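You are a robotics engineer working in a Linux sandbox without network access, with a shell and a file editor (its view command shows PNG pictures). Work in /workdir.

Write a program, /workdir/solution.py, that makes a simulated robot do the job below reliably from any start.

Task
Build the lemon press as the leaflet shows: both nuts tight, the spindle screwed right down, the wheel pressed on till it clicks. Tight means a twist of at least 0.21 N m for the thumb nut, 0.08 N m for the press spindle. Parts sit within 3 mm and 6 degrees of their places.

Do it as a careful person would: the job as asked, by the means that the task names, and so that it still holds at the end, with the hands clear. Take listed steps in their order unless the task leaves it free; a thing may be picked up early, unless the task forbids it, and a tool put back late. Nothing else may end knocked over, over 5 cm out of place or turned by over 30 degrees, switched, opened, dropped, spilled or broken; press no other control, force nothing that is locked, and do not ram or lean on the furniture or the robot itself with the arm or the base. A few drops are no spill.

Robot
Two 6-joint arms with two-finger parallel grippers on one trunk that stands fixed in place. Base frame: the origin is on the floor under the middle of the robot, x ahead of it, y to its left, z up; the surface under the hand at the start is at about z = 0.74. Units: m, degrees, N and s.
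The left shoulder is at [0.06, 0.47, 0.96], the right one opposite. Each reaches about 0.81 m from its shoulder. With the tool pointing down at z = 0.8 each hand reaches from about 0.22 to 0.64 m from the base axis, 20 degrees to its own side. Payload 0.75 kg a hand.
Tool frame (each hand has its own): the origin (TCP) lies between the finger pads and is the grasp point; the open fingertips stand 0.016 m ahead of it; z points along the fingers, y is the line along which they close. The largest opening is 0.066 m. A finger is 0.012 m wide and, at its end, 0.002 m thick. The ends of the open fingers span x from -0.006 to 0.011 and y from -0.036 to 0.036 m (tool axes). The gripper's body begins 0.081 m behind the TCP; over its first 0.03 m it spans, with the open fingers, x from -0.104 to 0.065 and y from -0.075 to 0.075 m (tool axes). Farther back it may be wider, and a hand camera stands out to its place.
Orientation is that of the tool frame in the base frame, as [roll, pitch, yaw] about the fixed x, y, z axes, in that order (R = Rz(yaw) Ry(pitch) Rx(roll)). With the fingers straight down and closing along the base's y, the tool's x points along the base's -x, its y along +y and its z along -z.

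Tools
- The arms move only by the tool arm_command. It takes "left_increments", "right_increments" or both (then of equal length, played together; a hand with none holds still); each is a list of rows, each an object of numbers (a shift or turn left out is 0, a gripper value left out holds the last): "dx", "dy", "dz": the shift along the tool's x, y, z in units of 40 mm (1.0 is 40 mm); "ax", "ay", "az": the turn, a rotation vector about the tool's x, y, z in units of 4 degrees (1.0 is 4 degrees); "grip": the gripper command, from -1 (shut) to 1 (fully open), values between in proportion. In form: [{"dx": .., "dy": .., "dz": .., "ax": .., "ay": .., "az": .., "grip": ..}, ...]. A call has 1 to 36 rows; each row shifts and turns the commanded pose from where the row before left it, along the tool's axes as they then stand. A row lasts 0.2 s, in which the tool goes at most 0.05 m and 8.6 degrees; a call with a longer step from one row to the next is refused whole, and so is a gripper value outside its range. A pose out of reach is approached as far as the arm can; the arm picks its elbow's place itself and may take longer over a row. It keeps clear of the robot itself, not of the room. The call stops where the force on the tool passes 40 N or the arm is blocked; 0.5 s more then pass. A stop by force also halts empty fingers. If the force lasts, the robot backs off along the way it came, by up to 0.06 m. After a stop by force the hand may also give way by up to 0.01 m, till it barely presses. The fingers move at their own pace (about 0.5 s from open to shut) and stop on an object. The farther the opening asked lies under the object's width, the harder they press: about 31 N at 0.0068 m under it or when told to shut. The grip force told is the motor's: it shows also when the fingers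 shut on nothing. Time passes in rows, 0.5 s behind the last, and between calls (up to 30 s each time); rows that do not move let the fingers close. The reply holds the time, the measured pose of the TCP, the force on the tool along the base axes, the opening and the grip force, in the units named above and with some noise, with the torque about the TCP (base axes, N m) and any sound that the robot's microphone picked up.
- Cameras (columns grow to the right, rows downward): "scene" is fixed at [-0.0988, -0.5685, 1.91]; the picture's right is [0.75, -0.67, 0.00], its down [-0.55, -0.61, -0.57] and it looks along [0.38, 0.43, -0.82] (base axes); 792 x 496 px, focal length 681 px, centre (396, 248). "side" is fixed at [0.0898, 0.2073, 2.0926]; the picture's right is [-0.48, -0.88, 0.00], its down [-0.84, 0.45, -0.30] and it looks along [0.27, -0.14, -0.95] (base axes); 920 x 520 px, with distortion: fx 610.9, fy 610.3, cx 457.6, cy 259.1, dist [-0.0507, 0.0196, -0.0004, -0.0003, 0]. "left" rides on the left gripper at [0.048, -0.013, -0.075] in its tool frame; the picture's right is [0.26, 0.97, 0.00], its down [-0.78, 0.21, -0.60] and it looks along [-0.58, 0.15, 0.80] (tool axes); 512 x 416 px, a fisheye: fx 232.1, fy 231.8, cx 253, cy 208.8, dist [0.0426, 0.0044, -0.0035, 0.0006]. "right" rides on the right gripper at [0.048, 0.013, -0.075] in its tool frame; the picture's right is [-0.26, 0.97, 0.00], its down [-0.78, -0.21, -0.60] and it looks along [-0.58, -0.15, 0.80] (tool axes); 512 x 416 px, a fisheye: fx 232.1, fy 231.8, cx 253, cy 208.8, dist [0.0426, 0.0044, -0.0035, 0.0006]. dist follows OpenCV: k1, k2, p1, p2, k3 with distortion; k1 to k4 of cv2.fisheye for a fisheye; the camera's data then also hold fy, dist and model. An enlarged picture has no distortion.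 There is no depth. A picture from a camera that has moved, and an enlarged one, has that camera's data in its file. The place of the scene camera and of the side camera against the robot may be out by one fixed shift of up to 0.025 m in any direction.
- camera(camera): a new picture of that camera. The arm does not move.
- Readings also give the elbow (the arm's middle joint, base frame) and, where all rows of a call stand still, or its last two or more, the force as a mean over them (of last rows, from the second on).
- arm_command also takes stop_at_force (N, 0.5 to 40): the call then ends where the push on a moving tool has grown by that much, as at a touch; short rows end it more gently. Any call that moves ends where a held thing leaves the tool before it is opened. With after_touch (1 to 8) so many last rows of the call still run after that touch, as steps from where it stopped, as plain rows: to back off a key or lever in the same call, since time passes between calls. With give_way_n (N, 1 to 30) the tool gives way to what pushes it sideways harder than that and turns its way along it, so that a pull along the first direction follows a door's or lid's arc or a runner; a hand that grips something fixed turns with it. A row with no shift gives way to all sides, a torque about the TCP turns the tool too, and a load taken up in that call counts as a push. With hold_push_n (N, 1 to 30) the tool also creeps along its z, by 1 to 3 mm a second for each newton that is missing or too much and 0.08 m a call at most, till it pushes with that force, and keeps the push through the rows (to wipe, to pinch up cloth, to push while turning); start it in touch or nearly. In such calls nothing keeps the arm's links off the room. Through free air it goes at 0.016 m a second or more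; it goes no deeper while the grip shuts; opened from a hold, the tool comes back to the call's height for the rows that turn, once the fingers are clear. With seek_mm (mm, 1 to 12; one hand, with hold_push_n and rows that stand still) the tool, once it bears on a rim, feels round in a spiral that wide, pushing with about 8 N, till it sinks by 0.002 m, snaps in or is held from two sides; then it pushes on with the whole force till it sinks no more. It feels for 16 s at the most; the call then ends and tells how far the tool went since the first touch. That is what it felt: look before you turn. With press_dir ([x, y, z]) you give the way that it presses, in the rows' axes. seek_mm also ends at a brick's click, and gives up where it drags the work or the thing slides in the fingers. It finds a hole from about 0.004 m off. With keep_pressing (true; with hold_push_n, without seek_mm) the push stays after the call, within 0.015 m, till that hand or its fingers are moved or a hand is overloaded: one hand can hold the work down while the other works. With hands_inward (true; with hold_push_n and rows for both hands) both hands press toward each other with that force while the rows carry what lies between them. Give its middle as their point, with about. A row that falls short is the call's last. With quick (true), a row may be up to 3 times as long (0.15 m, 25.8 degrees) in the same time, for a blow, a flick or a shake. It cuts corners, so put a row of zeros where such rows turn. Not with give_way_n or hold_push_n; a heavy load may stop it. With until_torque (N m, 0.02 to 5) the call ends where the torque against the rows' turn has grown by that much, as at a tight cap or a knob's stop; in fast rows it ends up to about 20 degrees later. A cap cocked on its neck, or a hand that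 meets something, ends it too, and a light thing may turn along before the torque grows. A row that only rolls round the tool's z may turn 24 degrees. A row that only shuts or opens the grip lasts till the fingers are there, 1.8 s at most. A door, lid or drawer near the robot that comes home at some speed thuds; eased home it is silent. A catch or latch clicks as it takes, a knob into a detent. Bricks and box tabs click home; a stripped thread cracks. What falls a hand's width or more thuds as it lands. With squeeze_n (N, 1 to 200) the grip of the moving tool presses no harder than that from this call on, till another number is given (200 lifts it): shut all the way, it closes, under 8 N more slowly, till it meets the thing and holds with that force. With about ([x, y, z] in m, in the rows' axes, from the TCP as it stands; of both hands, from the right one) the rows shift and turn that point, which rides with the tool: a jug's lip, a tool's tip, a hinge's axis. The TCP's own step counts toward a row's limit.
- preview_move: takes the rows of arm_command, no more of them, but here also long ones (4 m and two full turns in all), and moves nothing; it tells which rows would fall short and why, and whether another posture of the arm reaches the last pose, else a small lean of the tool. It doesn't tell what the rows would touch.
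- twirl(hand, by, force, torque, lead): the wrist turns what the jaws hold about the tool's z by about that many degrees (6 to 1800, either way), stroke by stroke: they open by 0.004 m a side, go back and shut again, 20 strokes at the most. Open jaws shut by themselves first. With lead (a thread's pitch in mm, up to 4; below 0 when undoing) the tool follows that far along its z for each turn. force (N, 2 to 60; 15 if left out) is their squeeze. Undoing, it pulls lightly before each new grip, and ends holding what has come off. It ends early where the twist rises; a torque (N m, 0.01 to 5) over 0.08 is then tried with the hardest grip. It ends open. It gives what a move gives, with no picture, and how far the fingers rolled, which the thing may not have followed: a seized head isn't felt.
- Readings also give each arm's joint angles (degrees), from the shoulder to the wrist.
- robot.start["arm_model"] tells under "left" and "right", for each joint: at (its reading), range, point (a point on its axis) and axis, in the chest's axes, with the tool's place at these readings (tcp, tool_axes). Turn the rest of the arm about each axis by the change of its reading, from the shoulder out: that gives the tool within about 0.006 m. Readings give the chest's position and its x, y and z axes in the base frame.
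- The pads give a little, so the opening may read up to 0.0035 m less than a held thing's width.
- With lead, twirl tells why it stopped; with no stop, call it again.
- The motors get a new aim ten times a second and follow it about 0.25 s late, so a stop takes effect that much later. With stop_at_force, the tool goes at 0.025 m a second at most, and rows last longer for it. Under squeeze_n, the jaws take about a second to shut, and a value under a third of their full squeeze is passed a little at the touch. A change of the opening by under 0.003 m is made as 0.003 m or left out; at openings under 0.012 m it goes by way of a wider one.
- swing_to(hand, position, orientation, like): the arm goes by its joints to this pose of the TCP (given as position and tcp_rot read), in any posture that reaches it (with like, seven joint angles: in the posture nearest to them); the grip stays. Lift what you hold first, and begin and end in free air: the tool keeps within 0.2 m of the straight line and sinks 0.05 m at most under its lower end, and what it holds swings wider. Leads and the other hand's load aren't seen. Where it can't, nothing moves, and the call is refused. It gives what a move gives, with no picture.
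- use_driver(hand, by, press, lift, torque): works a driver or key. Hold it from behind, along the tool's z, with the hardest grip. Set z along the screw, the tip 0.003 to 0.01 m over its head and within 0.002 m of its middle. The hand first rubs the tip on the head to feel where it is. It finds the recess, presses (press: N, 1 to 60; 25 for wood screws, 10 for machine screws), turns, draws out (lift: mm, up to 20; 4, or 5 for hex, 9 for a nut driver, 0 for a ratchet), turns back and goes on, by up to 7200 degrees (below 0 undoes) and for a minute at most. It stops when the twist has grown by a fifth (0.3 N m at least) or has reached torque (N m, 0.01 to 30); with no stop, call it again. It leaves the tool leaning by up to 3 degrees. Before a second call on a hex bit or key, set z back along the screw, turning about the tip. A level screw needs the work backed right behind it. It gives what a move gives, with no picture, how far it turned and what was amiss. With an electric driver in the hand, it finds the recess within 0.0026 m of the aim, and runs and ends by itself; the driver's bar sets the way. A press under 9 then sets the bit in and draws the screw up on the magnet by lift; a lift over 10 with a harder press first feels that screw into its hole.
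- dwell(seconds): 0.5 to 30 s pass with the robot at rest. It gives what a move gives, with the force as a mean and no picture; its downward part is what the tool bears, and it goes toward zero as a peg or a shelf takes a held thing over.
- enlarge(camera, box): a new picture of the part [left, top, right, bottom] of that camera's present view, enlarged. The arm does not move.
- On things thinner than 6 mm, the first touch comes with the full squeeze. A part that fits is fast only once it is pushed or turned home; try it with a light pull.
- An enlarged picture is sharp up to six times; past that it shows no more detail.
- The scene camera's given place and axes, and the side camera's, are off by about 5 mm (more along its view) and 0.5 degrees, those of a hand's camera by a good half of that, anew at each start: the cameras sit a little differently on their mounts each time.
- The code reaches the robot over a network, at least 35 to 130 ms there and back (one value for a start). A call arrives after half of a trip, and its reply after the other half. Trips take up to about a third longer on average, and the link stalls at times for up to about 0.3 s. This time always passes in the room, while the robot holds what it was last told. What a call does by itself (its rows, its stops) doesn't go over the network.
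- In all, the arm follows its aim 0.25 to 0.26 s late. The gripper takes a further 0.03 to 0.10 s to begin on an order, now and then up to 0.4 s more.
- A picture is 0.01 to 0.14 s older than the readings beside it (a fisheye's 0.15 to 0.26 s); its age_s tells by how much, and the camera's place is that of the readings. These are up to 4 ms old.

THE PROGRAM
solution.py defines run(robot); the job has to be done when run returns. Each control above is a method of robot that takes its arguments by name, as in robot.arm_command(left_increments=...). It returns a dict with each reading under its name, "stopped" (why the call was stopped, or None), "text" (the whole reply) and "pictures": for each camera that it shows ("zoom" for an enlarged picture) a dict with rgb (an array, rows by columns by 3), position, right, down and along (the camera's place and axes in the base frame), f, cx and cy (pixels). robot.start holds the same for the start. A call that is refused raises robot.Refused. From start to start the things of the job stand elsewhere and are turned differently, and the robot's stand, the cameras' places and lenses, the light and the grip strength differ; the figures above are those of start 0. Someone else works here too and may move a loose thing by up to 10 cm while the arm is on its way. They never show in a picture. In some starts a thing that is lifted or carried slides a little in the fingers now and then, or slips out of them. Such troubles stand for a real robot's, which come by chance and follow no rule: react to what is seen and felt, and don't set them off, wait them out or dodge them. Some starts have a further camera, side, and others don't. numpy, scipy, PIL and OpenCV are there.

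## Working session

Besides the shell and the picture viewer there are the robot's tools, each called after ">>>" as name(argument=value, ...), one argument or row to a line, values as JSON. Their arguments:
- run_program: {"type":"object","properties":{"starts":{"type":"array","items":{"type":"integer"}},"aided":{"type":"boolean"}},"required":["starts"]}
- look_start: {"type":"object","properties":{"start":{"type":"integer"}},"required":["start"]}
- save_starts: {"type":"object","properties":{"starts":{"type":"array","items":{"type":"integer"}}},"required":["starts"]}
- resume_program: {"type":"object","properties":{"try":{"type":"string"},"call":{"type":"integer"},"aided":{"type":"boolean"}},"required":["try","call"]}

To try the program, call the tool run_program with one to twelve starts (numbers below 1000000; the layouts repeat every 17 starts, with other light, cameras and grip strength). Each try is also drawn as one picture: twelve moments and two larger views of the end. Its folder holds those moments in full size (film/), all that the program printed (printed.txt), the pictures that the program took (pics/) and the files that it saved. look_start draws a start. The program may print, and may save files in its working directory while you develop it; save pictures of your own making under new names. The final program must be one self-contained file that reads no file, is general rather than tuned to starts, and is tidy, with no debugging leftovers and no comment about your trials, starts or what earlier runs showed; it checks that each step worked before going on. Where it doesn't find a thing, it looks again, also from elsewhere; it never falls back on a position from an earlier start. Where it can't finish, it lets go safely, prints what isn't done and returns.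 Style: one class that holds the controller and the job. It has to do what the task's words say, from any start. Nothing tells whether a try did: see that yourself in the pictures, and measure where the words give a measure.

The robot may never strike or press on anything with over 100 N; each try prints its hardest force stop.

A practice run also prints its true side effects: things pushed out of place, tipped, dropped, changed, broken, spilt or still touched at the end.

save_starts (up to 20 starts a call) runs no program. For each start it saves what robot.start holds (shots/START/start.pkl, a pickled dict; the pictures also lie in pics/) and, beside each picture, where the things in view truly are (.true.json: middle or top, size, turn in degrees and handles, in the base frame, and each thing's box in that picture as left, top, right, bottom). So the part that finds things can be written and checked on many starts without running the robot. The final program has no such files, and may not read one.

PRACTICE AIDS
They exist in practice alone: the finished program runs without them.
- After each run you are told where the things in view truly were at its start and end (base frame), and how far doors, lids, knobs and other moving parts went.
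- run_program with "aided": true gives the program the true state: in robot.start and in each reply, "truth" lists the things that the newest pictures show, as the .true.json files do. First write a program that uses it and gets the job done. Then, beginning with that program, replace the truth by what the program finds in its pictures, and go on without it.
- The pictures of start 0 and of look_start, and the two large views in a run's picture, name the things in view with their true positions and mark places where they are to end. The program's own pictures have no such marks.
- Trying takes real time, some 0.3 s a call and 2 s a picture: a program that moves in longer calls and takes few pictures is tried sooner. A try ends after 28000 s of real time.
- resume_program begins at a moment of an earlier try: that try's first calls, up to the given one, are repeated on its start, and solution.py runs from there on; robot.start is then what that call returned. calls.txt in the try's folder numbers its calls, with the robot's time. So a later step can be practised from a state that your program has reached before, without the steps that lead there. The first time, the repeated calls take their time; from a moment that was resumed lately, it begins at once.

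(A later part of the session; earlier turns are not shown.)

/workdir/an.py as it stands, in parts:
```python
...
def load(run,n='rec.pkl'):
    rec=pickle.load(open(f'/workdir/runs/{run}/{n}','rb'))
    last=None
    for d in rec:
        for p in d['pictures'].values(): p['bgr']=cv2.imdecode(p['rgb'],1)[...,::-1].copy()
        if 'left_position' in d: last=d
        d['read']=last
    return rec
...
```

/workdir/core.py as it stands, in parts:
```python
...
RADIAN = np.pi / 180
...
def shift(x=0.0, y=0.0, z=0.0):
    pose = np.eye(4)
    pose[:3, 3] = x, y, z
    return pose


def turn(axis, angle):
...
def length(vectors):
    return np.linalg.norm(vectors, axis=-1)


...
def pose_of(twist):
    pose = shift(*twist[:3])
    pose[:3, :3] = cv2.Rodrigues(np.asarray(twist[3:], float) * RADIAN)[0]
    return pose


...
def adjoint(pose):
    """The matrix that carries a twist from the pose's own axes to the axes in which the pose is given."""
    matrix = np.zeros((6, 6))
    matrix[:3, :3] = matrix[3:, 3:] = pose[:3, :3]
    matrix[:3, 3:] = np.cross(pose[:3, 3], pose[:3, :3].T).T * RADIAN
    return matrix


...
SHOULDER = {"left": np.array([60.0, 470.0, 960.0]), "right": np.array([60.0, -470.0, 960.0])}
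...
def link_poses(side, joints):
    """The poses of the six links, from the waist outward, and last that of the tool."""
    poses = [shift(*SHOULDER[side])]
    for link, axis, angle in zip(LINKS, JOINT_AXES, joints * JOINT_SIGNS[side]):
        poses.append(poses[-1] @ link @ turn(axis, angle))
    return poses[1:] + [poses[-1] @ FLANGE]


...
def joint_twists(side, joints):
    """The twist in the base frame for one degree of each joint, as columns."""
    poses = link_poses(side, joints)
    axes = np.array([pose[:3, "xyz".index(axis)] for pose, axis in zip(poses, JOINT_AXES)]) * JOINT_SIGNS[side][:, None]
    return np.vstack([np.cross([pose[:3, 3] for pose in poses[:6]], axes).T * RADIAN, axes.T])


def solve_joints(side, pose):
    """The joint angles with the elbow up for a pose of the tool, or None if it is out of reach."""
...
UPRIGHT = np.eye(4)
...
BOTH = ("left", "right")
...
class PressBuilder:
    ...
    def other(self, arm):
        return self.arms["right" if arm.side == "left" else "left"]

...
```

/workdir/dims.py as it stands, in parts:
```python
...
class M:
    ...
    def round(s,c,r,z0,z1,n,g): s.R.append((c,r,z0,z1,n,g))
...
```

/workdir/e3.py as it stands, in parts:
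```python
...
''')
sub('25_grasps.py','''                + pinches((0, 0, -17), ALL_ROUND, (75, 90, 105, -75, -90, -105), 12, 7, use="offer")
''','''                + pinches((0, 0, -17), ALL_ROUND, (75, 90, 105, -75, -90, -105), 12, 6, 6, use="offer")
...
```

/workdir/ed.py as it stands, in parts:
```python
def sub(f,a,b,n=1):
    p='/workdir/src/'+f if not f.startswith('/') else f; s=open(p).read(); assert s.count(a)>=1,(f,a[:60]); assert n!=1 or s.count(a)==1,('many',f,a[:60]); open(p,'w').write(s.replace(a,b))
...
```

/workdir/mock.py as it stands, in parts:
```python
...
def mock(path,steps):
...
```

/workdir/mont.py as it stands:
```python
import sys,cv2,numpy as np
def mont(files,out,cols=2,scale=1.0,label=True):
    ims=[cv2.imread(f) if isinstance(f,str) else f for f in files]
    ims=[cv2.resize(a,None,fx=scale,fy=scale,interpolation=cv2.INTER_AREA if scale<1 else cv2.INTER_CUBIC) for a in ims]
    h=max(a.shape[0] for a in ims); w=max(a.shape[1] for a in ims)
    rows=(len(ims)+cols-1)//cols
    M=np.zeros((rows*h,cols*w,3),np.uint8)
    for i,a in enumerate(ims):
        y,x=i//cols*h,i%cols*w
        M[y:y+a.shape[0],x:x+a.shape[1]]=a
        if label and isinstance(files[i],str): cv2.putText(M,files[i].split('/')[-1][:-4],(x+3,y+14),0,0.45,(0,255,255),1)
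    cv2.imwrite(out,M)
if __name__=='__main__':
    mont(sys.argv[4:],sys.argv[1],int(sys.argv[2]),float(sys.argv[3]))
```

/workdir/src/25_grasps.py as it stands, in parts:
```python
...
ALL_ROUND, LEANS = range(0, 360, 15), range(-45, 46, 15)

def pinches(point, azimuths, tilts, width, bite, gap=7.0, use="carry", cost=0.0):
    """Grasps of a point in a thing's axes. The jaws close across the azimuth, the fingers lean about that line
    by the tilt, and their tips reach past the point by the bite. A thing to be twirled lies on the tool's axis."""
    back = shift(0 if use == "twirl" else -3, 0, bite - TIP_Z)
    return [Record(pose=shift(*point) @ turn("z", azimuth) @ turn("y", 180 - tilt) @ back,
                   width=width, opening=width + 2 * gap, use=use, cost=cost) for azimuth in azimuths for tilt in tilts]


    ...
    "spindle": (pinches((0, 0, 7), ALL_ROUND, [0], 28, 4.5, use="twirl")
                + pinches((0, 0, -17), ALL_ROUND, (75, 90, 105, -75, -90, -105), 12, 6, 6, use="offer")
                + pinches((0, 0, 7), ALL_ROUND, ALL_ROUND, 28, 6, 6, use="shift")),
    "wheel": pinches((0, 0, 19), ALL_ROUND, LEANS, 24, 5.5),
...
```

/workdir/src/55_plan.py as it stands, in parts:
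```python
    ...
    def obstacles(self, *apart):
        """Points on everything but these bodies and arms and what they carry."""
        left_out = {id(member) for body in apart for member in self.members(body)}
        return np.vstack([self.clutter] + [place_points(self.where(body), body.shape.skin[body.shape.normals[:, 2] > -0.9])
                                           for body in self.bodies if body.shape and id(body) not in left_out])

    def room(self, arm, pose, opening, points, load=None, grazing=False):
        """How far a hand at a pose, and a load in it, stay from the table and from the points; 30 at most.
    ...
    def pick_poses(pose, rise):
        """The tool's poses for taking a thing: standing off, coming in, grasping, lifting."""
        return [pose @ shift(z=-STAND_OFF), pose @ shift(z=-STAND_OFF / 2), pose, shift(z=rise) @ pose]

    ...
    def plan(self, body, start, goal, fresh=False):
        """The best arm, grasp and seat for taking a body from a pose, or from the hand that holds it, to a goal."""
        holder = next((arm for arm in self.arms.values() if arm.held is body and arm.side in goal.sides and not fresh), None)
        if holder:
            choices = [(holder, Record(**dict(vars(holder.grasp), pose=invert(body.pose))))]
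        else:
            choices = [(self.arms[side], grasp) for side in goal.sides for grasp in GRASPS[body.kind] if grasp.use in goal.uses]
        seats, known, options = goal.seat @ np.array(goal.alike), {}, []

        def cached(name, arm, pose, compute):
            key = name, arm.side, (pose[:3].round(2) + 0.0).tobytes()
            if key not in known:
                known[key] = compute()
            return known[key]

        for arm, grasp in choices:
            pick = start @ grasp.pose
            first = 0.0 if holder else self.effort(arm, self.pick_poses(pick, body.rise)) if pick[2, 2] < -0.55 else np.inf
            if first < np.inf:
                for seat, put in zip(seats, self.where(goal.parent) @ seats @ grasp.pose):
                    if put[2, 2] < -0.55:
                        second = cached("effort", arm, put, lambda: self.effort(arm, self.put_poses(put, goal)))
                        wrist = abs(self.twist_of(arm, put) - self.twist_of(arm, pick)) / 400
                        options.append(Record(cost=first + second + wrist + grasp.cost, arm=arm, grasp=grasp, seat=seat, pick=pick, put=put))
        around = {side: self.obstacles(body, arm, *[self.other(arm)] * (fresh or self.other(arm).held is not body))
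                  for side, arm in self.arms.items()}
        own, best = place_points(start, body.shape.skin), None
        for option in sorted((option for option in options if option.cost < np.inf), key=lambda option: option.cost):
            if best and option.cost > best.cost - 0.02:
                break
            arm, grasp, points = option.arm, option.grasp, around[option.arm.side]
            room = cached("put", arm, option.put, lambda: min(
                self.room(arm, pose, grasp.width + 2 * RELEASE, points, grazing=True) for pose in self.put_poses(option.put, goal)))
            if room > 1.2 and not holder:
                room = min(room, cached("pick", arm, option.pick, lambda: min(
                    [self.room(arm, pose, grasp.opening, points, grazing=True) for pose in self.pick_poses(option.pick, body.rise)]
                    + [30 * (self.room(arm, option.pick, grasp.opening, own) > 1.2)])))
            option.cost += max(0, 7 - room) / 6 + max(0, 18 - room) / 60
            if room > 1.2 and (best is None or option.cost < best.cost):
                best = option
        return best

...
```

```bash
cd /workdir && cat src/65_screw.py src/70_job.py; cat dev0.py dev1.py cfg.py build.py ed.py t28.py
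```

```text
    # ----------------------------------------------------------------------------------------------- screwing

    @staticmethod
    def wound(arm):
        """How far the wrist has turned from the beginning of a stroke."""
        return arm.joints[5] * JOINT_SIGNS[arm.side][5] + STROKE / 2

    def stroke(self, arm, degrees, pace=23.0, **options):
        """Turns what the fingers hold and gives the twist that it then resists with."""
        reply = self.roll(arm, degrees, pace, **options)
        return max(reply[arm.side + "_ft_torque"][2], options["until_torque"] if reply["stopped"] else 0)

    def start_thread(self, arm, goal, seat):
        """Sets the load on its thread, gives it the first turn under a light push and opens the fingers."""
        body, seat = arm.held, seat @ turn("z", self.wound(arm))
        self.travel(arm, self.above(arm, goal, seat, goal.entry + HOVER))
        self.watch_load(arm, goal.marks)
        self.enter(arm, goal, seat)
        self.lower(arm, self.above(arm, goal, seat, goal.entry - goal.lead_in - 3))
        self.roll(arm, STROKE, until_torque=0.2)
        self.watch_load(arm)
        height = (invert(self.where(goal.parent)) @ self.where(body))[2, 3]
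        self.put(body, goal.parent, shift(*seat[:2, 3], height), [0.2, 0.2, 1, 0.2, 0.2, 0])
        arm.held, goal.arm = None, arm
        self.slide(arm, self.where(arm))
        self.set_grip(arm, arm.grasp.opening)

    def take_thread(self, arm, body, goal, squeeze):
        """Winds the wrist back and shuts the fingers on a part that sits on its thread, wherever the hand is."""
        grasp = next(grasp for grasp in GRASPS[body.kind] if grasp.use == "twirl")

        def wound_back():
            pose = self.where(body) @ grasp.pose
            joints = self.line(arm, pose, pose, 1)[0]
            return pose @ turn("z", -joints[5] * JOINT_SIGNS[arm.side][5] - STROKE / 2)

        if length(self.where(arm)[:3, 3] - wound_back()[:3, 3]) > 12:
            self.park(self.other(arm))
            self.close_in(arm, body, Record(**dict(vars(grasp), pose=invert(self.where(body)) @ wound_back())))
        if arm.opening < grasp.width + 4:
            self.set_grip(arm, grasp.opening)
        self.renew_aim(arm)
        self.roll(arm, -self.wound(arm))
        self.loosen(body, [0, 0, 1 + goal.pitch / 2, 0, 0, 0])
        if not self.sight(self.look(arm), body):
            self.let_go(arm, grasp.opening)
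            self.lost = body
            raise self.Trouble(f"the {body.kind} is not on its thread")
        self.settle(arm, wound_back(), 0.9, height=0.6)
        self.set_grip(arm, 0, squeeze_n=squeeze)
        if abs(arm.opening + 1 - grasp.width) > 3:
            self.let_go(arm, grasp.opening)
            raise self.Trouble(f"the fingers missed the {body.kind}")

    def screw_home(self, body, goal):
        """Runs a part down its thread with a light grip, then tightens it in small steps, well past its torque."""
        arm, turns = goal.arm, (goal.entry - goal.lead_in) / goal.pitch
        try:
            for _ in range(int(1.5 * turns * 360 / STROKE) + 3):
                self.take_thread(arm, body, goal, LIGHT_GRIP)
                if self.stroke(arm, STROKE, until_torque=0.13) >= 0.13:
                    break
            else:
                raise self.Trouble(f"the {body.kind} does not come to its stop")
            self.take_thread(arm, body, goal, goal.grip)
            twists = []
            while len(twists) < 13 and max(twists, default=0) < goal.torque + 0.13:
                twists.append(self.stroke(arm, 2))
            self.roll(arm, (arm.joints - arm.aim)[5] * JOINT_SIGNS[arm.side][5])
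        finally:
            self.set_grip(arm, 2 * body.shape.half[0] + 14, squeeze_n=HARD_GRIP)
        if body.pose[2, 3] > goal.seat[2, 3] + 3 or max(twists) < goal.torque + 0.07:
            raise self.Trouble(f"the {body.kind} is not tight")
        self.let_go(arm, arm.opening)

    # ---------------------------------------------------------------------------------------------- searching

    def view_from(self, arm, pose):
        """A view of the table from a pose; the fingers in it tell where the camera sits on the hand."""
        self.park(self.other(arm))
        self.travel(arm, pose, None if arm.held else WIDEST)
        return self.look(arm)

    def scan(self, stations):
        return [self.view_from(arm, shift(x, y * np.sign(SHOULDER[side][1]), z) @ turn("y", 180 - tilt))
                for side, arm in self.arms.items() for x, y, z, tilt in stations]

    def survey(self):
        """Finds the parts and what else stands on the table, and calibrates the arms on them."""
        views, missing = [], [body for body in self.bodies if body.kind in RESTINGS and body.parent is None]
        for stations in STATIONS:
            views += self.scan(stations)
            for view in views[::2]:
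                self.revisit(view)
                for finger in view.camera.parent.fingers:
                    self.observe(view, finger)
            missing = [body for body in missing if not self.find(body, views, RESTINGS[body.kind][:1])]
            if not missing:
                return self.map_clutter(views)
        raise self.Trouble("not found: " + ", ".join(body.kind for body in missing))

    def search(self, body):
        """Looks for a body round where it last was, then all over the table."""
        body = body if body.kind in ("stave", "tube") or body.parent is None else self.root_of(body)
        spot = self.where(body)[:3, 3] * [1, 1, 0] + TABLE * UP
        self.put(body, None, AWAY, np.zeros(6))
        arm, views = min(self.arms.values(), key=lambda arm: length(spot - SHOULDER[arm.side])), []
        for twist in (0, 70, -70):
            poses = [leaning(arm.side, spot, tilt, twist) @ shift(z=-210) for tilt in (0, 12, 24, 36, 48)]
            poses = [pose for pose in poses if self.effort(arm, [pose]) < np.inf
                     and self.room(arm, pose, WIDEST, self.obstacles(arm), arm.held) > 20]
            views += [self.view_from(arm, pose) for pose in poses[:1]]
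            if len(views) > 1 and self.find(body, views, RESTINGS[body.kind]):
                return
        for stations in STATIONS:
            if self.find(body, self.scan(stations), RESTINGS[body.kind]):
                return
        raise self.Trouble(f"the {body.kind} cannot be found")

    # ------------------------------------------------------------------------------------------------ the base

    def base_path(self, target, bend):
        """Poses of the base on its way to a target; the bend tells how late it moves sideways."""
        start = self.where(self.base)
        step = np.r_[target[:2, 3] - start[:2, 3], yaw_of(invert(start) @ target)]
        return [on_table(*np.r_[start[:2, 3], yaw_of(start)] + step * [share, share ** bend, share ** bend])
                for share in np.linspace(0, 1, 25)]

    def awkwardness(self, pose):
        """How badly a base at this pose suits the arms: the left works upright all over the pan, the right at its rod."""
        left, right = (length((pose[:3, 3] - SHOULDER[side])[:2]) for side in ("left", "right"))
        rod = length((place_points(pose, np.array([ROD_OFFSET, 0, 0])) - SHOULDER["right"])[:2])
        overhang = self.front - place_points(pose, self.base.shape.corners[:12])[:, 0].min()
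        return (2 * max(0, left - 535) + 0.5 * max(0, right - 570) + 2 * max(0, overhang + 8) + 0.5 * abs(yaw_of(pose) + 90)
                + 10 * (max(0, left - 562) + max(0, rod - 565) + max(0, overhang - 25)))

    def plan_base(self):
        """The way to the handiest place that the base can be drawn to without meeting anything but the nuts."""
        others = cKDTree(self.obstacles(self.base, *self.nuts, *self.arms.values())[:, :2])
        outline = self.base.shape.points[self.base.shape.points[:, 2] < 2]
        least = min(9, others.query(place_points(self.where(self.base), outline)[:, :2])[0].min() - 1)
        targets = [on_table(*pose) for pose in itertools.product(range(320, 460, 6), range(-40, 170, 6), range(-120, -59, 6))]
        best, best_cost = None, np.inf
        for cost, target in sorted(((self.awkwardness(target), target) for target in targets), key=lambda pair: pair[0]):
            if cost >= best_cost:
                break
            spare = others.query(place_points(target, outline)[:, :2])[0].min()
            cost += 2 * max(0, 25 - spare)
            if spare > 9 and cost < best_cost:
                for path in (self.base_path(target, bend) for bend in (1, 2.5, 0.5)):
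                    if others.query(np.vstack([place_points(pose, outline)[:, :2] for pose in path]))[0].min() > least:
                        best, best_cost = path, cost
                        break
        if best is None:
            raise self.Trouble("there is no room for the base within reach")
        return best

    def rod_grasp(self, arm, path):
        """The grasp of the rod on an arm's side that serves all along the base's way."""
        points = self.obstacles(*self.arms.values(), self.base)
        own = self.skin_of(self.base, path[0])[0]
        grasps = [grasp for grasp in GRASPS["base"] if (grasp.pose[0, 3] > 0) == (arm.side == "right")]
        efforts = [self.effort(arm, self.pick_poses(path[0] @ grasp.pose, 0) + self.pick_poses(path[-1] @ grasp.pose, 0))
                   + abs((path[0] @ grasp.pose)[0, 0]) for grasp in grasps]
        for k in np.argsort(efforts)[:np.isfinite(efforts).sum()]:
            pose, opening = path[0] @ grasps[k].pose, grasps[k].opening
            if (self.room(arm, pose, opening, own) > 4 and min(self.room(arm, at, opening, points) for at in self.pick_poses(pose, 0)) > 6
                    and self.room(arm, pose, opening, self.obstacles(arm, self.base)) > 25):
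                return grasps[k]
        raise self.Trouble("the base's rods are out of reach")

    def draw_base_near(self):
        """Clears the nuts out of the way and draws the base by both rods to where the hands can work upright."""
        path = self.plan_base()
        if self.awkwardness(self.where(self.base)) < self.awkwardness(path[-1]) + 22:
            return
        swept = [place_points(pose, self.base.shape.skin[::20])[:, :2] for pose in path[::3] + [on_table(self.front + 95, 10, 90)]]
        self.nuts.sort(key=lambda nut: -self.where(nut)[1, 3])
        for nut, side in zip(self.nuts, BOTH):
            if min(length(points - self.where(nut)[:2, 3]).min() for points in swept) < 40:
                self.set_aside(nut, self.goal_for(nut, None, None, sides=[side]), swept)
        arms = list(self.arms.values())
        self.park(*arms)
        try:
            for arm in arms:
                arm.grasp = self.rod_grasp(arm, path)
                self.close_in(arm, self.base, arm.grasp)
            grips = [invert(self.where(self.base)) @ self.where(arm) for arm in arms]
            path = [pose @ pose_of(share * twist_between(path[0], self.where(self.base))) for pose, share in zip(path, np.linspace(1, 0, len(path)))]
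            self.play([(arm, self.aims_along(arm, [self.line(arm, pose @ grip, pose @ grip, 1)[0] for pose in path]))
                       for arm, grip in zip(arms, grips)])
            self.play([(arm, np.linspace(arm.aim, arm.aim + self.line(arm, path[-1] @ grip, path[-1] @ grip, 1)[0] - arm.joints, 4))
                       for arm, grip in zip(arms, grips)])
        finally:
            holding = [arm for arm in arms if 2 < arm.opening < 12]
            if len(holding) == 2:
                left, right = (place_points(self.where(arm), np.array([3, 0, 4.1])) for arm in arms)
                self.put(self.base, None, on_table(*(left + right)[:2] / 2, np.arctan2(*(right - left)[1::-1]) / RADIAN),
                         FLAT * [2, 2, 0, 0, 0, 1])
            for arm in holding:
                self.play([(arm, [arm.joints + self.leads(arm, arm.joints).mean(axis=0)])])
                self.let_go(arm, arm.grasp.opening)
        for arm in arms:
            if not self.sight(self.look(arm), self.base):
                self.lost = self.base
                raise self.Trouble("the base is not where it was drawn to")
        if self.awkwardness(self.where(self.base)) > self.awkwardness(path[-1]) + 30:
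            raise self.Trouble("the base has not come along")

    # ------------------------------------------------------------------------------------------------- the job

    def fit_pan(self):
        self.persist(self.carry, self.pan, self.goal_for(self.pan, self.base, shift(z=PLATE_TOP), entry=8, marks=[self.base]))

    def fit_staves(self):
        for stave, angle in zip(self.staves, range(90, 450, 36)):
            seat = turn("z", angle) @ shift(POCKET_RADIUS, 0, PAN_FLOOR) @ turn("z", 90)
            self.persist(self.carry, stave, self.goal_for(stave, self.pan, seat, entry=BOSS_TOP - PAN_FLOOR, marks=[self.base, self.pan],
                                                          play=[0.4, 0.4, 0.1, 0.5, 0.5, 1.5]))

    def fit_hoop(self):
        seat = shift(z=PAN_FLOOR + STAVE_LENGTH + 3 - HOOP_HEIGHT)
        self.persist(self.carry, self.hoop, self.goal_for(self.hoop, self.pan, seat, entry=12, drop=5, marks=[self.base, self.pan],
                                                          play=[0.7, 0.7, 0.2, 0.2, 0.2, 0]))

    def fit_ram(self):
        self.persist(self.carry, self.ram, self.goal_for(self.ram, self.pan, shift(z=BOSS_TOP), entry=54, marks=[self.base, self.pan, self.hoop],
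                                                         play=[0.8, 0.8, 0.2, 0.1, 0.1, 0]))

    def fit_tubes(self):
        for tube, x in zip(self.tubes, (-ROD_OFFSET, ROD_OFFSET)):
            self.persist(self.carry, tube, self.goal_for(tube, self.base, shift(x, 0, PLATE_TOP), entry=ROD_TOP - PLATE_TOP,
                                                         marks=[self.base, self.pan]))

    def fit_beam(self):
        height = PLATE_TOP + TUBE_LENGTH
        self.persist(self.carry, self.beam, self.goal_for(self.beam, self.base, shift(z=height), entry=ROD_TOP - height,
                                                          marks=[self.base, self.pan, *self.tubes], play=[0.3, 0.3, 0.2, 0.2, 0.1, 0.2]))

    def fit_nuts(self):
        height = PLATE_TOP + TUBE_LENGTH + BEAM_HEIGHT
        for nut, x in zip(self.nuts, (-ROD_OFFSET, ROD_OFFSET)):
            goal = self.goal_for(nut, self.base, shift(x, 0, height), entry=ROD_TOP - height, lead_in=4.5, uses=["twirl"],
                                 marks=[self.base, self.beam], finish=self.start_thread, pitch=1.25, torque=0.21, grip=HARD_GRIP)
            self.persist(self.carry, nut, goal)
            self.persist(self.screw_home, nut, goal)

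    def offer(self, arm, goal, seat):
        """The load stays where it is, for the other hand to take."""

    def bring_spindle(self, goal):
        """The spindle lies on its side, so the right hand takes it by the thread and offers its collar to the left."""
        if self.arms["left"].held is not self.spindle:
            meeting = shift(self.where(self.base)[0, 3], 0, TABLE + 205) @ turn("x", -45)
            self.carry(self.spindle, self.goal_for(self.spindle, None, meeting, uses=["offer"], sides=["right"], finish=self.offer))
        self.carry(self.spindle, goal)

    def fit_spindle(self):
        height = PLATE_TOP + BOSS_TOP + RAM_HEIGHT + THREAD_LENGTH
        goal = self.goal_for(self.spindle, self.base, shift(z=height), entry=PLATE_TOP + TUBE_LENGTH + BEAM_HEIGHT + THREAD_LENGTH - height,
                             lead_in=4.5, uses=["twirl"], sides=["left"], marks=[self.base, self.beam], finish=self.start_thread,
                             pitch=4, torque=0.08, grip=LIGHT_GRIP)
        self.persist(self.bring_spindle, goal)
        self.persist(self.screw_home, self.spindle, goal)

    def fit_wheel(self):
        self.persist(self.carry, self.wheel, self.goal_for(self.wheel, self.spindle, shift(z=COLLAR_HEIGHT), entry=STUB_TOP - COLLAR_HEIGHT,
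                                                           marks=[self.base, self.beam, self.spindle]))

import pickle, time, traceback
class Spy:
    """records every call"""
    def __init__(s,robot): s._r=robot; s.start=robot.start; s.Refused=robot.Refused; s.rec=[]; s.tag='start'; s.keep('start',{},robot.start); s.t=0
    def keep(s,name,k,r):
        d={a:v for a,v in r.items() if a!='pictures'}; d['call']=name; d['args']=k; d['tag']=s.tag
        d['pictures']={c:dict(p,rgb=cv2.imencode('.png',p['rgb'])[1]) for c,p in r.get('pictures',{}).items()}; s.rec.append(d); s.t=r.get('time_s',getattr(s,'t',0))
    def __getattr__(s,name):
        def f(**k):
            r=getattr(s._r,name)(**k); s.keep(name,k,r); return r
        return f
    def save(s): pickle.dump(s.rec,open('rec.pkl','wb'))
LOG=open('log.txt','w') if __name__!='offline' else None
def log(*a): print(*a,file=LOG,flush=True)
np.set_printoptions(precision=2,suppress=True,linewidth=200)
import functools,io
def P(T): return np.round(np.r_[T[:3,3],Rotation.from_matrix(T[:3,:3]).as_euler('ZYX',True)],1)
def brief(x):
    if isinstance(x,Record):
        if hasattr(x,'side'): return x.side[0].upper()
        if hasattr(x,'kind'): return x.kind
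        if hasattr(x,'cost') and hasattr(x,'arm'): return f'<{x.arm.side} cost {x.cost:.2f} tilt {angle_between(x.pick[:3,2],-UP):.0f}/{angle_between(x.put[:3,2],-UP):.0f} {x.grasp.use}>'
        return '.'
    if isinstance(x,np.ndarray): return str(P(x)) if x.shape==(4,4) else str(x.round(1)) if x.size<7 else '#'
    if isinstance(x,(float,np.floating)): return f'{x:.2f}'
    if isinstance(x,(list,tuple)): return '('+','.join(map(brief,x))+')' if len(x)<5 else '#'
    return str(x)[:40]
DEPTH=[0]
def traced(name,extra=None,head=False):
    f=getattr(PressBuilder,name)
    def g(s,*a,**k):
        if head: log(' '*DEPTH[0]+f'[{len(s.robot.rec)-1} t{s.robot.t:.0f}]>',name,*map(brief,a))
        DEPTH[0]+=head; t0=time.process_time(); pre=extra(s,a,None) if extra else None
        try: r=f(s,*a,**k)
        except PressBuilder.Trouble as e:
            if not getattr(e,'told',0): log(' '*DEPTH[0]+'TROUBLE',name,e); e.told=1
            raise
        finally: DEPTH[0]-=head
        dt=time.process_time()-t0
        if not head: log(' '*DEPTH[0]+f'[{len(s.robot.rec)-1}]',name,*[brief(x) for x in a if isinstance(x,Record) and hasattr(x,'kind')],'->',brief(r) if not isinstance(r,dict) else '',extra(s,a,pre) if extra else '',f'cpu{dt:.1f}' if dt>.6 else '')
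        return r
    setattr(PressBuilder,name,g)
def x_conf(s,a,pre):
    if pre is None: s.obs=[]; return invert(s.where(a[0].camera))@s.where(a[1])@shift(*a[1].shape.middle)
    T=invert(s.where(a[0].camera))@s.where(a[1])@shift(*a[1].shape.middle); return f'{twist_between(pre,T).round(1)} {s.obs}'
def x_move(s,a,pre): return 1 if pre is None else f'miss {(s.where(a[0])-a[1])[:3,3].round(1)} calls {len(s.robot.rec)-s.n0}' if 1 else 0
def x_move(s,a,pre):
    if pre is None: return len(s.robot.rec)
    return f'miss {(s.where(a[0])-a[1])[:3,3].round(1)} n{len(s.robot.rec)-pre}'
_obs,_res=PressBuilder.observe,PressBuilder.resemblance
def obs(s,v,b): r=_obs(s,v,b); s.__dict__.setdefault('obs',[]).append(round(float(r),2)); return r
def res(s,v,b): r=_res(s,v,b); s.__dict__.setdefault('obs',[]).append([round(float(x),2) for x in r]); return r
PressBuilder.observe,PressBuilder.resemblance=obs,res
for n in 'pick put_in set_aside search recover survey draw_base_near check_seat line_up close_in'.split()+[n for n in 'start_thread screw_home press_on offer hand_over'.split() if hasattr(PressBuilder,n)]: traced(n,head=True)
traced('confirm',x_conf); traced('settle',x_move); traced('lower',x_move); traced('travel',x_move); traced('plan'); traced('stroke',lambda s,a,p:1 if p is None else f'wound {s.wound(a[0]):.0f}'); traced('take_thread',lambda s,a,p:1 if p is None else f'z {a[1].pose[2,3]:.1f} tcp {(invert(s.where(a[1]))@s.where(a[0]))[:3,3].round(1)}'); traced('find',lambda s,a,p: 1 if p is None else P(s.where(a[0])))
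traced('set_grip',lambda s,a,p: 1 if p is None else f'open {a[0].opening:.1f} f {a[0].grip_force}'); traced('plan_base',lambda s,a,p:1)
_look=PressBuilder.look
def look(s,arm):
    v=_look(s,arm); s.robot.rec[-1]['belief']=[(b.kind,s.where(b)) for b in s.bodies]; return v
PressBuilder.look=look
def state(b):
    r=b.robot; b.robot=None
    for a in b.arms.values():
        if getattr(a,'view',None): a.view.slopes={}; a.view.colours={}
    d=pickle.dumps({k:v for k,v in b.__dict__.items()}); b.robot=r; return d
def run(robot):
    spy=Spy(robot); b=PressBuilder(spy); t0=time.time(); steps=STEPS
    if RESUME:
        b.__dict__.update(pickle.load(open(RESUME,'rb'))); b.robot=spy; b.note(robot.start)
    try:
        for name in steps:
            spy.tag=name if isinstance(name,str) else 'x'; log('=====',name,len(spy.rec)-1,'t',spy.t,'real',round(time.time()-t0),'cpu',round(time.process_time()))
            if name=='draw_base_near': b.persist(b.draw_base_near)
            elif isinstance(name,str): getattr(b,name)()
            else: name(b)
            open(f'after_{spy.tag}_{len(spy.rec)-1}.pkl','wb').write(state(b))
        print('DONE')
    except Exception as e: log(traceback.format_exc()); print('EXC',spy.tag,repr(e))
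    spy.save(); print('real',round(time.time()-t0),'robot',spy.t)
RESUME=None
STEPS='survey draw_base_near fit_pan draw_base_near fit_staves fit_hoop fit_ram fit_tubes fit_beam fit_nuts'.split()
import glob,sys
def core(): return ''.join(open(f).read() for f in sorted(glob.glob('/workdir/src/*.py')))
if __name__=='__main__':
    s=core(); open('/workdir/core.py','w').write(s)
    if len(sys.argv)>1: open('/workdir/solution.py','w').write(s+''.join('\n\n'+open(f).read() for f in sys.argv[1:] if f!='final'))
def sub(f,a,b,n=1):
    p='/workdir/src/'+f if not f.startswith('/') else f; s=open(p).read(); assert s.count(a)>=1,(f,a[:60]); assert n!=1 or s.count(a)==1,('many',f,a[:60]); open(p,'w').write(s.replace(a,b))
def method(f,name,text):
    """replace a whole method (incl. decorator) by text"""
    import re
    p='/workdir/src/'+f; s=open(p).read()
    m=re.search(r'(    @staticmethod\n)?    def '+name+r'\(.*?(?=\n    (?:@|def |# ---)|\Z)',s,re.S); assert m,name
    open(p,'w').write(s[:m.start()]+(text.strip('\n')+'\n' if text else '')+s[m.end()+(0 if text else 1):])
from mock import *
np.set_printoptions(precision=1,suppress=True,linewidth=200)
b,msg=mock('runs/011_start0/after_fit_nuts_566.pkl',[])
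L,R=b.arms.values()
meeting=shift(b.where(b.base)[0,3],0,TABLE+205)@turn('x',-45)
b.carry(b.spindle,b.goal_for(b.spindle,None,meeting,uses=['offer'],sides=['right'],finish=b.offer)); print(b.note_,R.joints,b.where(R)[:3],b.where(b.spindle)[:3])
pts=b.obstacles(b.spindle,L); own=place_points(b.where(b.spindle),b.spindle.shape.skin)
for g in GRASPS['spindle'][:24:2]:
    p=b.where(b.spindle)@g.pose; print(p[2,2].round(2),b.joints_for(L,p),round(b.effort(L,b.pick_poses(p,20)),2),[round(b.room(L,q,g.opening,pts,grazing=True),1) for q in b.pick_poses(p,20)],round(b.room(L,p,g.opening,own),1))
```

```bash
cd /workdir && cat mock.py m2.sh show.py; ls runs/011_start0 runs/015_start0; ls lay
```

```text
# kinematic mock: vision bypassed, layouts from a pickled belief
from off import *
import sys,traceback
class Mock(PressBuilder):
    def play(s,moves,opening=None,**o):
        n=0
        for arm,aims in moves:
            aims=list(aims); n=max(n,sum(len(s.rows_to(arm,a)) for a in aims)); arm.joints=aims[-1]
            if opening is not None: arm.opening=opening if opening>0 else s.width-1
        s.t+=.2*n+.6; s.latest=Record(stances=[(a.joints,a.opening) for a in s.arms.values()]); s.revisit(s.latest)
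    def leads(s,arm,j): return np.zeros((2,6))
    def renew_aim(s,arm): pass
    def look(s,arm): s.looks+=1
    def confirm(s,*a): return True
    def close_in(s,arm,body,grasp): s.width=grasp.width; super().close_in(arm,body,grasp)
    def pick(s,arm,body,grasp):
        s.note_.append(f'{body.kind}{arm.side[0].upper()}{angle_between((s.where(body)@grasp.pose)[:3,2],-UP):.0f}'); super().pick(arm,body,grasp)
    def line_up(s,arm,goal,seat,*a):
        super().line_up(arm,goal,seat,*a); s.note_[-1]+=f'>{angle_between(s.where(arm)[:3,2],-UP):.0f}'+('t' if goal.parent is None else '')
    def start_thread(s,arm,goal,seat): s.put_in(arm,goal,seat)
    def screw_home(s,*a): pass
    def shows(s,*a): return True
    def persist(s,action,*a): return action(*a)
def mock(path,steps):
    b=Mock.__new__(Mock); b.__dict__.update(pickle.load(open(path,'rb'))); b.t=0; b.looks=0; b.note_=[]
    for a in b.arms.values(): a.aim=a.joints
    t0=time.time()
    try:
        for n in steps:
            getattr(b,n)()
            if n=='draw_base_near': T=b.where(b.base); b.note_.append(f'BASE({T[0,3]:.0f},{T[1,3]:.0f},{yaw_of(T):.0f};front {b.front:.0f})')
    except PressBuilder.Trouble as e: b.note_.append('TROUBLE '+str(e)); b.tb=traceback.format_exc()
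    return b,f"t{b.t:.0f} looks{b.looks} cpu{time.time()-t0:.0f} "+' '.join(b.note_).replace('staveL0>0 ','s')
if __name__=='__main__':
    exec(open('cfg.py').read())
    for p in sys.argv[1:]: print(p.split('/')[-1],mock(p,STEPS[1:])[1],flush=True)
export OMP_NUM_THREADS=1 OPENBLAS_NUM_THREADS=1; python3 build.py; A=("$@"); h=$(( (${#A[@]}+1)/2 ))
(python3 mock.py "${A[@]:0:$h}" > v/o1.txt 2>&1 & sleep 1; python3 mock.py "${A[@]:$h}" > v/o2.txt 2>&1; wait); cat v/o1.txt v/o2.txt
# show.py run call... [-c x0,y0,x1,y1] [-o] : montage of looks with believed edges overlay
import sys,pickle,numpy as np,cv2
from mont import mont
run=sys.argv[1]; rec=pickle.load(open(f'runs/{run}/rec.pkl','rb')); A=sys.argv[2:]; crop=None; over=False; cols=4; sc=1
if '-c' in A: i=A.index('-c'); crop=list(map(int,A[i+1].split(','))); del A[i:i+2]
if '-s' in A: i=A.index('-s'); sc=float(A[i+1]); del A[i:i+2]
if '-n' in A: i=A.index('-n'); cols=int(A[i+1]); del A[i:i+2]
if '-o' in A: A.remove('-o'); over=True
if over:
    from core import *
    b=PressBuilder(Record(start=dict(rec[0])))
ims=[]
for a in A:
    lo,hi=(map(int,a.split('-')) if '-' in a else (int(a),int(a)))
    for k in range(lo,min(hi+1,len(rec))):
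        for c,p in rec[k]['pictures'].items():
            rgb=cv2.imdecode(p['rgb'],1); im=cv2.resize(rgb[...,::-1],None,fx=sc,fy=sc,interpolation=cv2.INTER_CUBIC); im=np.clip(255*(im/255.)**.75,0,255).astype(np.uint8)
            if over and 'belief' in rec[k]:
                B=rec[k]['belief']; cam=[T for kd,T in B if kd=='camera'][c=='right']
                for (kd,T),body in zip(B,b.bodies):
                    if body.shape is None or kd=='palm': continue
                    Q=place_points(invert(cam)@T,body.shape.points); Q=Q[unit(Q)[:,2]>.1]
                    for u in (b.project(p,Q)+.5)*sc-.5: cv2.circle(im,(int(u[0]*16),int(u[1]*16)),10,(255,0,255),-1,cv2.LINE_AA,4)
            if crop: im=im[int(crop[1]*sc):int(crop[3]*sc),int(crop[0]*sc):int(crop[2]*sc)].copy()
            cv2.putText(im,f'{k}{c[0]}',(3,16),0,.55,(0,255,255),2); ims.append(im)
mont(ims,'v/a.png',cols,1)
runs/011_start0:
after_draw_base_near_117.pkl
after_draw_base_near_146.pkl
after_fit_beam_499.pkl
after_fit_hoop_405.pkl
after_fit_nuts_566.pkl
after_fit_pan_146.pkl
after_fit_ram_426.pkl
after_fit_staves_386.pkl
after_fit_tubes_473.pkl
after_survey_42.pkl
calls.txt
film
film.png
log.txt
pics
printed.txt
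rec.pkl
solution.py

runs/015_start0:
after_fit_nuts_314.pkl
calls.txt
film
film.png
log.txt
pics
printed.txt
rec.pkl
solution.py
0.pkl
1.pkl
2.pkl
3.pkl
4.pkl
5.pkl
6.pkl
7.pkl
8.pkl
```

View /workdir/start0/pics/000_scene.png

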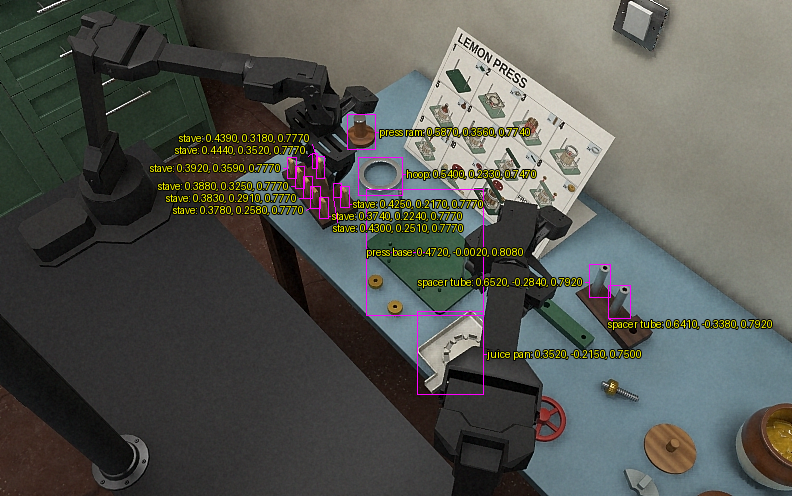

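```bash
cd /workdir && cat aims.py && cat > t29.py <<'E'
from core import *
import pickle
np.set_printoptions(precision=3,suppress=True,linewidth=200)
rec=pickle.load(open('runs/011_start0/rec.pkl','rb'))
def pose(r,side):
    T=shift(*np.multiply(r[side+'_position'],1000)); T[:3,:3]=Rotation.from_euler('xyz',r[side+'_tcp_rot'],degrees=True).as_matrix(); return T
for side in BOTH:
    aim=None; D=[]
    for r in rec:
        a=r['args']
        if r['call']=='swing_to' and a['hand']==side:
            aim=shift(*np.multiply(a['position'],1000)); aim[:3,:3]=Rotation.from_euler('xyz',a['orientation'],degrees=True).as_matrix()
        if r['call']=='arm_command' and side+'_increments' in a and aim is not None:
            for row in a[side+'_increments']: aim=aim@pose_of(np.array([row.get(k,0) for k in 'dx dy dz ax ay az'.split()])*[40,40,40,4,4,4])
            if r['stopped']: aim=None; continue
            q=solve_joints(side,pose(r,side)); qa=solve_joints(side,aim)
            if q is None or qa is None: continue
            J=adjoint(shift(*-pose(r,side)[:3,3]))@joint_twists(side,q)
            tau=J[:3].T@np.array(r[side+'_force'])/1000/RADIAN+J[3:].T@np.array(r[side+'_ft_torque'])
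            L=link_poses(side,q); lev=[length((L[k][:3,3]-SHOULDER[side])[:2]) for k in (2,3,6)]
            D.append(np.r_[qa-q,tau,lev])
    D=np.array(D); print(side,len(D))
    for j in range(6):
        A=np.c_[D[:,j],np.ones(len(D)),D[:,12:]]; ok=np.ones(len(D),bool)
        for it in range(3):
            c=np.linalg.lstsq(A[ok],D[ok,6+j],rcond=None)[0]; e=D[:,6+j]-A@c; ok=abs(e)<2.5*e[ok].std()
        print(j,'Nm/deg',c[0].round(3),'Nm/rad',(c[0]/RADIAN).round(0),'resid',e[ok].std().round(3),'range',D[:,j].std().round(2),c[1:])
print([k for k in rec[300]]); print(rec[300]['text'][:1500])
E
python3 build.py; python3 t29.py
```

```text
# reconstruct commanded joints from rows
from off import *
import sys
np.set_printoptions(precision=2,suppress=True,linewidth=200)
def aims(rec):
    out=[]; cmd={}
    def meas(d,s):
        T=shift(*np.multiply(d[s+'_position'],1000)); T[:3,:3]=Rotation.from_euler('xyz',d[s+'_tcp_rot'],degrees=True).as_matrix(); return T
    for d in rec:
        a=d['args']; o={}
        for s in BOTH:
            if s+'_position' not in d: continue
            if s not in cmd: cmd[s]=meas(d,s)
            if d['call']=='swing_to' and a['hand']==s:
                T=shift(*np.multiply(a['position'],1000)); T[:3,:3]=Rotation.from_euler('xyz',a['orientation'],degrees=True).as_matrix(); cmd[s]=T
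            rows=a.get(s+'_increments',[])
            for r in rows: cmd[s]=cmd[s]@pose_of([r.get(k,0)*f for k,f in zip(('dx','dy','dz','ax','ay','az'),(40,40,40,4,4,4))])
            o[s]=(solve_joints(s,cmd[s]),solve_joints(s,meas(d,s)),len(rows),np.array(d[s+'_force']),np.array(d[s+'_ft_torque']),d[s+'_grip_width']*1e3,meas(d,s))
        out.append(o)
    return out
if __name__=='__main__':
    rec=pickle.load(open(f'runs/{sys.argv[1]}/rec.pkl','rb')); A=aims(rec); s=sys.argv[2]
    for a in sys.argv[3:]:
        lo,hi=map(int,a.split('-')); pc=pm=None
        for k in range(lo,hi+1):
            if s in A[k]:
                c,m,n,f,t,w,T=A[k][s]
                if pc is not None: print(k,f"t{rec[k]['time_s']:.1f} n{n} daim",c-pc,'dq',m-pm,'lead',c-m,'F',f)
                pc,pm=c,m
        print()
left 273
0 Nm/deg -0.356 Nm/rad -20.0 resid 0.252 range 0.19 [-0.209  0.    -0.001  0.001]
1 Nm/deg -0.495 Nm/rad -28.0 resid 0.732 range 1.1 [ 0.306 -0.004 -0.002  0.002]
2 Nm/deg -1.905 Nm/rad -109.0 resid 0.864 range 0.52 [-1.642 -0.004  0.007 -0.001]
3 Nm/deg -0.099 Nm/rad -6.0 resid 0.095 range 0.21 [ 0.013 -0.     0.    -0.   ]
4 Nm/deg -0.037 Nm/rad -2.0 resid 0.62 range 0.4 [-0.145 -0.    -0.006  0.006]
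5 Nm/deg -0.001 Nm/rad -0.0 resid 0.022 range 0.25 [ 0.016 -0.    -0.     0.   ]
right 133
0 Nm/deg -0.177 Nm/rad -10.0 resid 0.301 range 0.26 [ 0.079  0.002 -0.002  0.001]
1 Nm/deg -0.574 Nm/rad -33.0 resid 1.026 range 1.24 [-1.85  -0.008  0.006 -0.   ]
2 Nm/deg -1.798 Nm/rad -103.0 resid 1.046 range 0.54 [-2.09  -0.007  0.01  -0.003]
3 Nm/deg -0.218 Nm/rad -13.0 resid 0.121 range 0.25 [ 0.075  0.    -0.001  0.   ]
4 Nm/deg -0.158 Nm/rad -9.0 resid 1.017 range 0.45 [-0.097 -0.002  0.006 -0.004]
5 Nm/deg -0.02 Nm/rad -1.0 resid 0.028 range 0.27 [-0.004 -0.    -0.     0.   ]
['stopped', 'text', 'time_s', 'left_position', 'left_tcp_rot', 'left_force', 'left_ft_torque', 'left_grip_width', 'left_grip_force', 'left_joint angles', 'left_elbow', 'right_position', 'right_tcp_rot', 'right_force', 'right_ft_torque', 'right_grip_width', 'right_grip_force', 'right_joint angles', 'right_elbow', "left joints allow a turn about the tool's z of", 'chest position', 'chest axes', 'call', 'args', 'tag', 'pictures']
time_s: 434.6
left_position: [0.3737, 0.2531, 0.8083]
left_tcp_rot: [178.1, -0.4, 81.9]
left_force: [-2.2, 2.1, 0.9]
left_ft_torque: [0.01, 0.04, 0.03]
left_grip_width: 0.023
left_grip_force: 0.2
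left_joint angles: [35.3, 21.0, 0.0, 113.7, -1.9, 43.8, -61.5]
left_elbow: [0.1932, 0.376, 1.2189]
right_position: [0.253, -0.3744, 1.0161]
right_tcp_rot: [179.6, 2.1, -153.6]
right_force: [0.4, -1.0, 0.2]
right_ft_torque: [0.02, -0.01, 0.01]
right_grip_width: 0.0125
right_grip_force: 0.1
right_joint angles: [26.0, -28.3, 0.0, 125.3, 0.4, 80.9, -0.5]
right_elbow: [-0.021, -0.509, 1.2517]
left joints allow a turn about the tool's z of: [110.0, -230.0]
chest position: [-0.0001, 0.0001, 0.96]
chest axes: [[1.0, 0.0, 0.0], [0.0, 1.0, 0.0], [0.0, 0.0, 1.0]]
```

```bash
cd /workdir && cat > /tmp/e.py <<'E'
from ed import *
sub('25_grasps.py','''                + pinches((0, 0, -17), ALL_ROUND, (75, 90, 105, -75, -90, -105), 12, 6, 6, use="offer")
                + pinches((0, 0, 7), ALL_ROUND, ALL_ROUND, 28, 6, 6, use="shift")),''',
'''                + pinches((0, 0, -22), ALL_ROUND, (-80, -90, -105), 12, 5.5, 6, use="offer")
                + pinches((0, 0, 7), ALL_ROUND, ALL_ROUND, 28, 4, 5, use="shift")
                + pinches((0, 7, 0), (0, 180), ALL_ROUND, 14, -7.2, 5, use="shift", cost=0.5, frame=turn("x", 90))),''')
sub('25_grasps.py','use="carry", cost=0.0):\n    """Grasps of a point','use="carry", cost=0.0, frame=UPRIGHT):\n    """Grasps of a point')
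sub('25_grasps.py','Record(pose=shift(*point) @ turn','Record(pose=frame @ shift(*point) @ turn')
sub('55_plan.py','''        seats, known, options = goal.seat @ np.array(goal.alike), {}, []
''','''        seats, known, options = goal.seat @ np.array(goal.alike), {}, []
        rise = body.rise if fresh or body.parent not in self.arms.values() else 0
''')
sub('55_plan.py','self.pick_poses(pick, body.rise)','self.pick_poses(pick, rise)')
sub('55_plan.py','self.pick_poses(option.pick, body.rise)','self.pick_poses(option.pick, rise)')
sub('55_plan.py','''        around = {side: self.obstacles(body, arm, *[self.other(arm)] * (fresh or self.other(arm).held is not body))
                  for side, arm in self.arms.items()}
''','''        points = self.obstacles(body, *self.arms.values())
        at_pick = points if rise else self.obstacles(body, self.other(body.parent))
''')
sub('55_plan.py','arm, grasp, points = option.arm, option.grasp, around[option.arm.side]','arm, grasp = option.arm, option.grasp')
sub('55_plan.py','[self.room(arm, pose, grasp.opening, points, grazing=True)','[self.room(arm, pose, grasp.opening, at_pick, grazing=True)')
sub('55_plan.py','body.parent not in self.arms.values() else 0','all(arm.held is not body for arm in self.arms.values()) else 0')
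E
python3 /tmp/e.py; python3 build.py; cat > t28.py <<'E'
from mock import *
np.set_printoptions(precision=1,suppress=True,linewidth=200)
b,msg=mock('runs/011_start0/after_fit_nuts_566.pkl',['fit_spindle','fit_wheel']); print(msg); print(getattr(b,'tb',''))
E
python3 t28.py
```

```text
t63 looks16 cpu2 spindleR1 spindleL45>0 wheelR15>15
```

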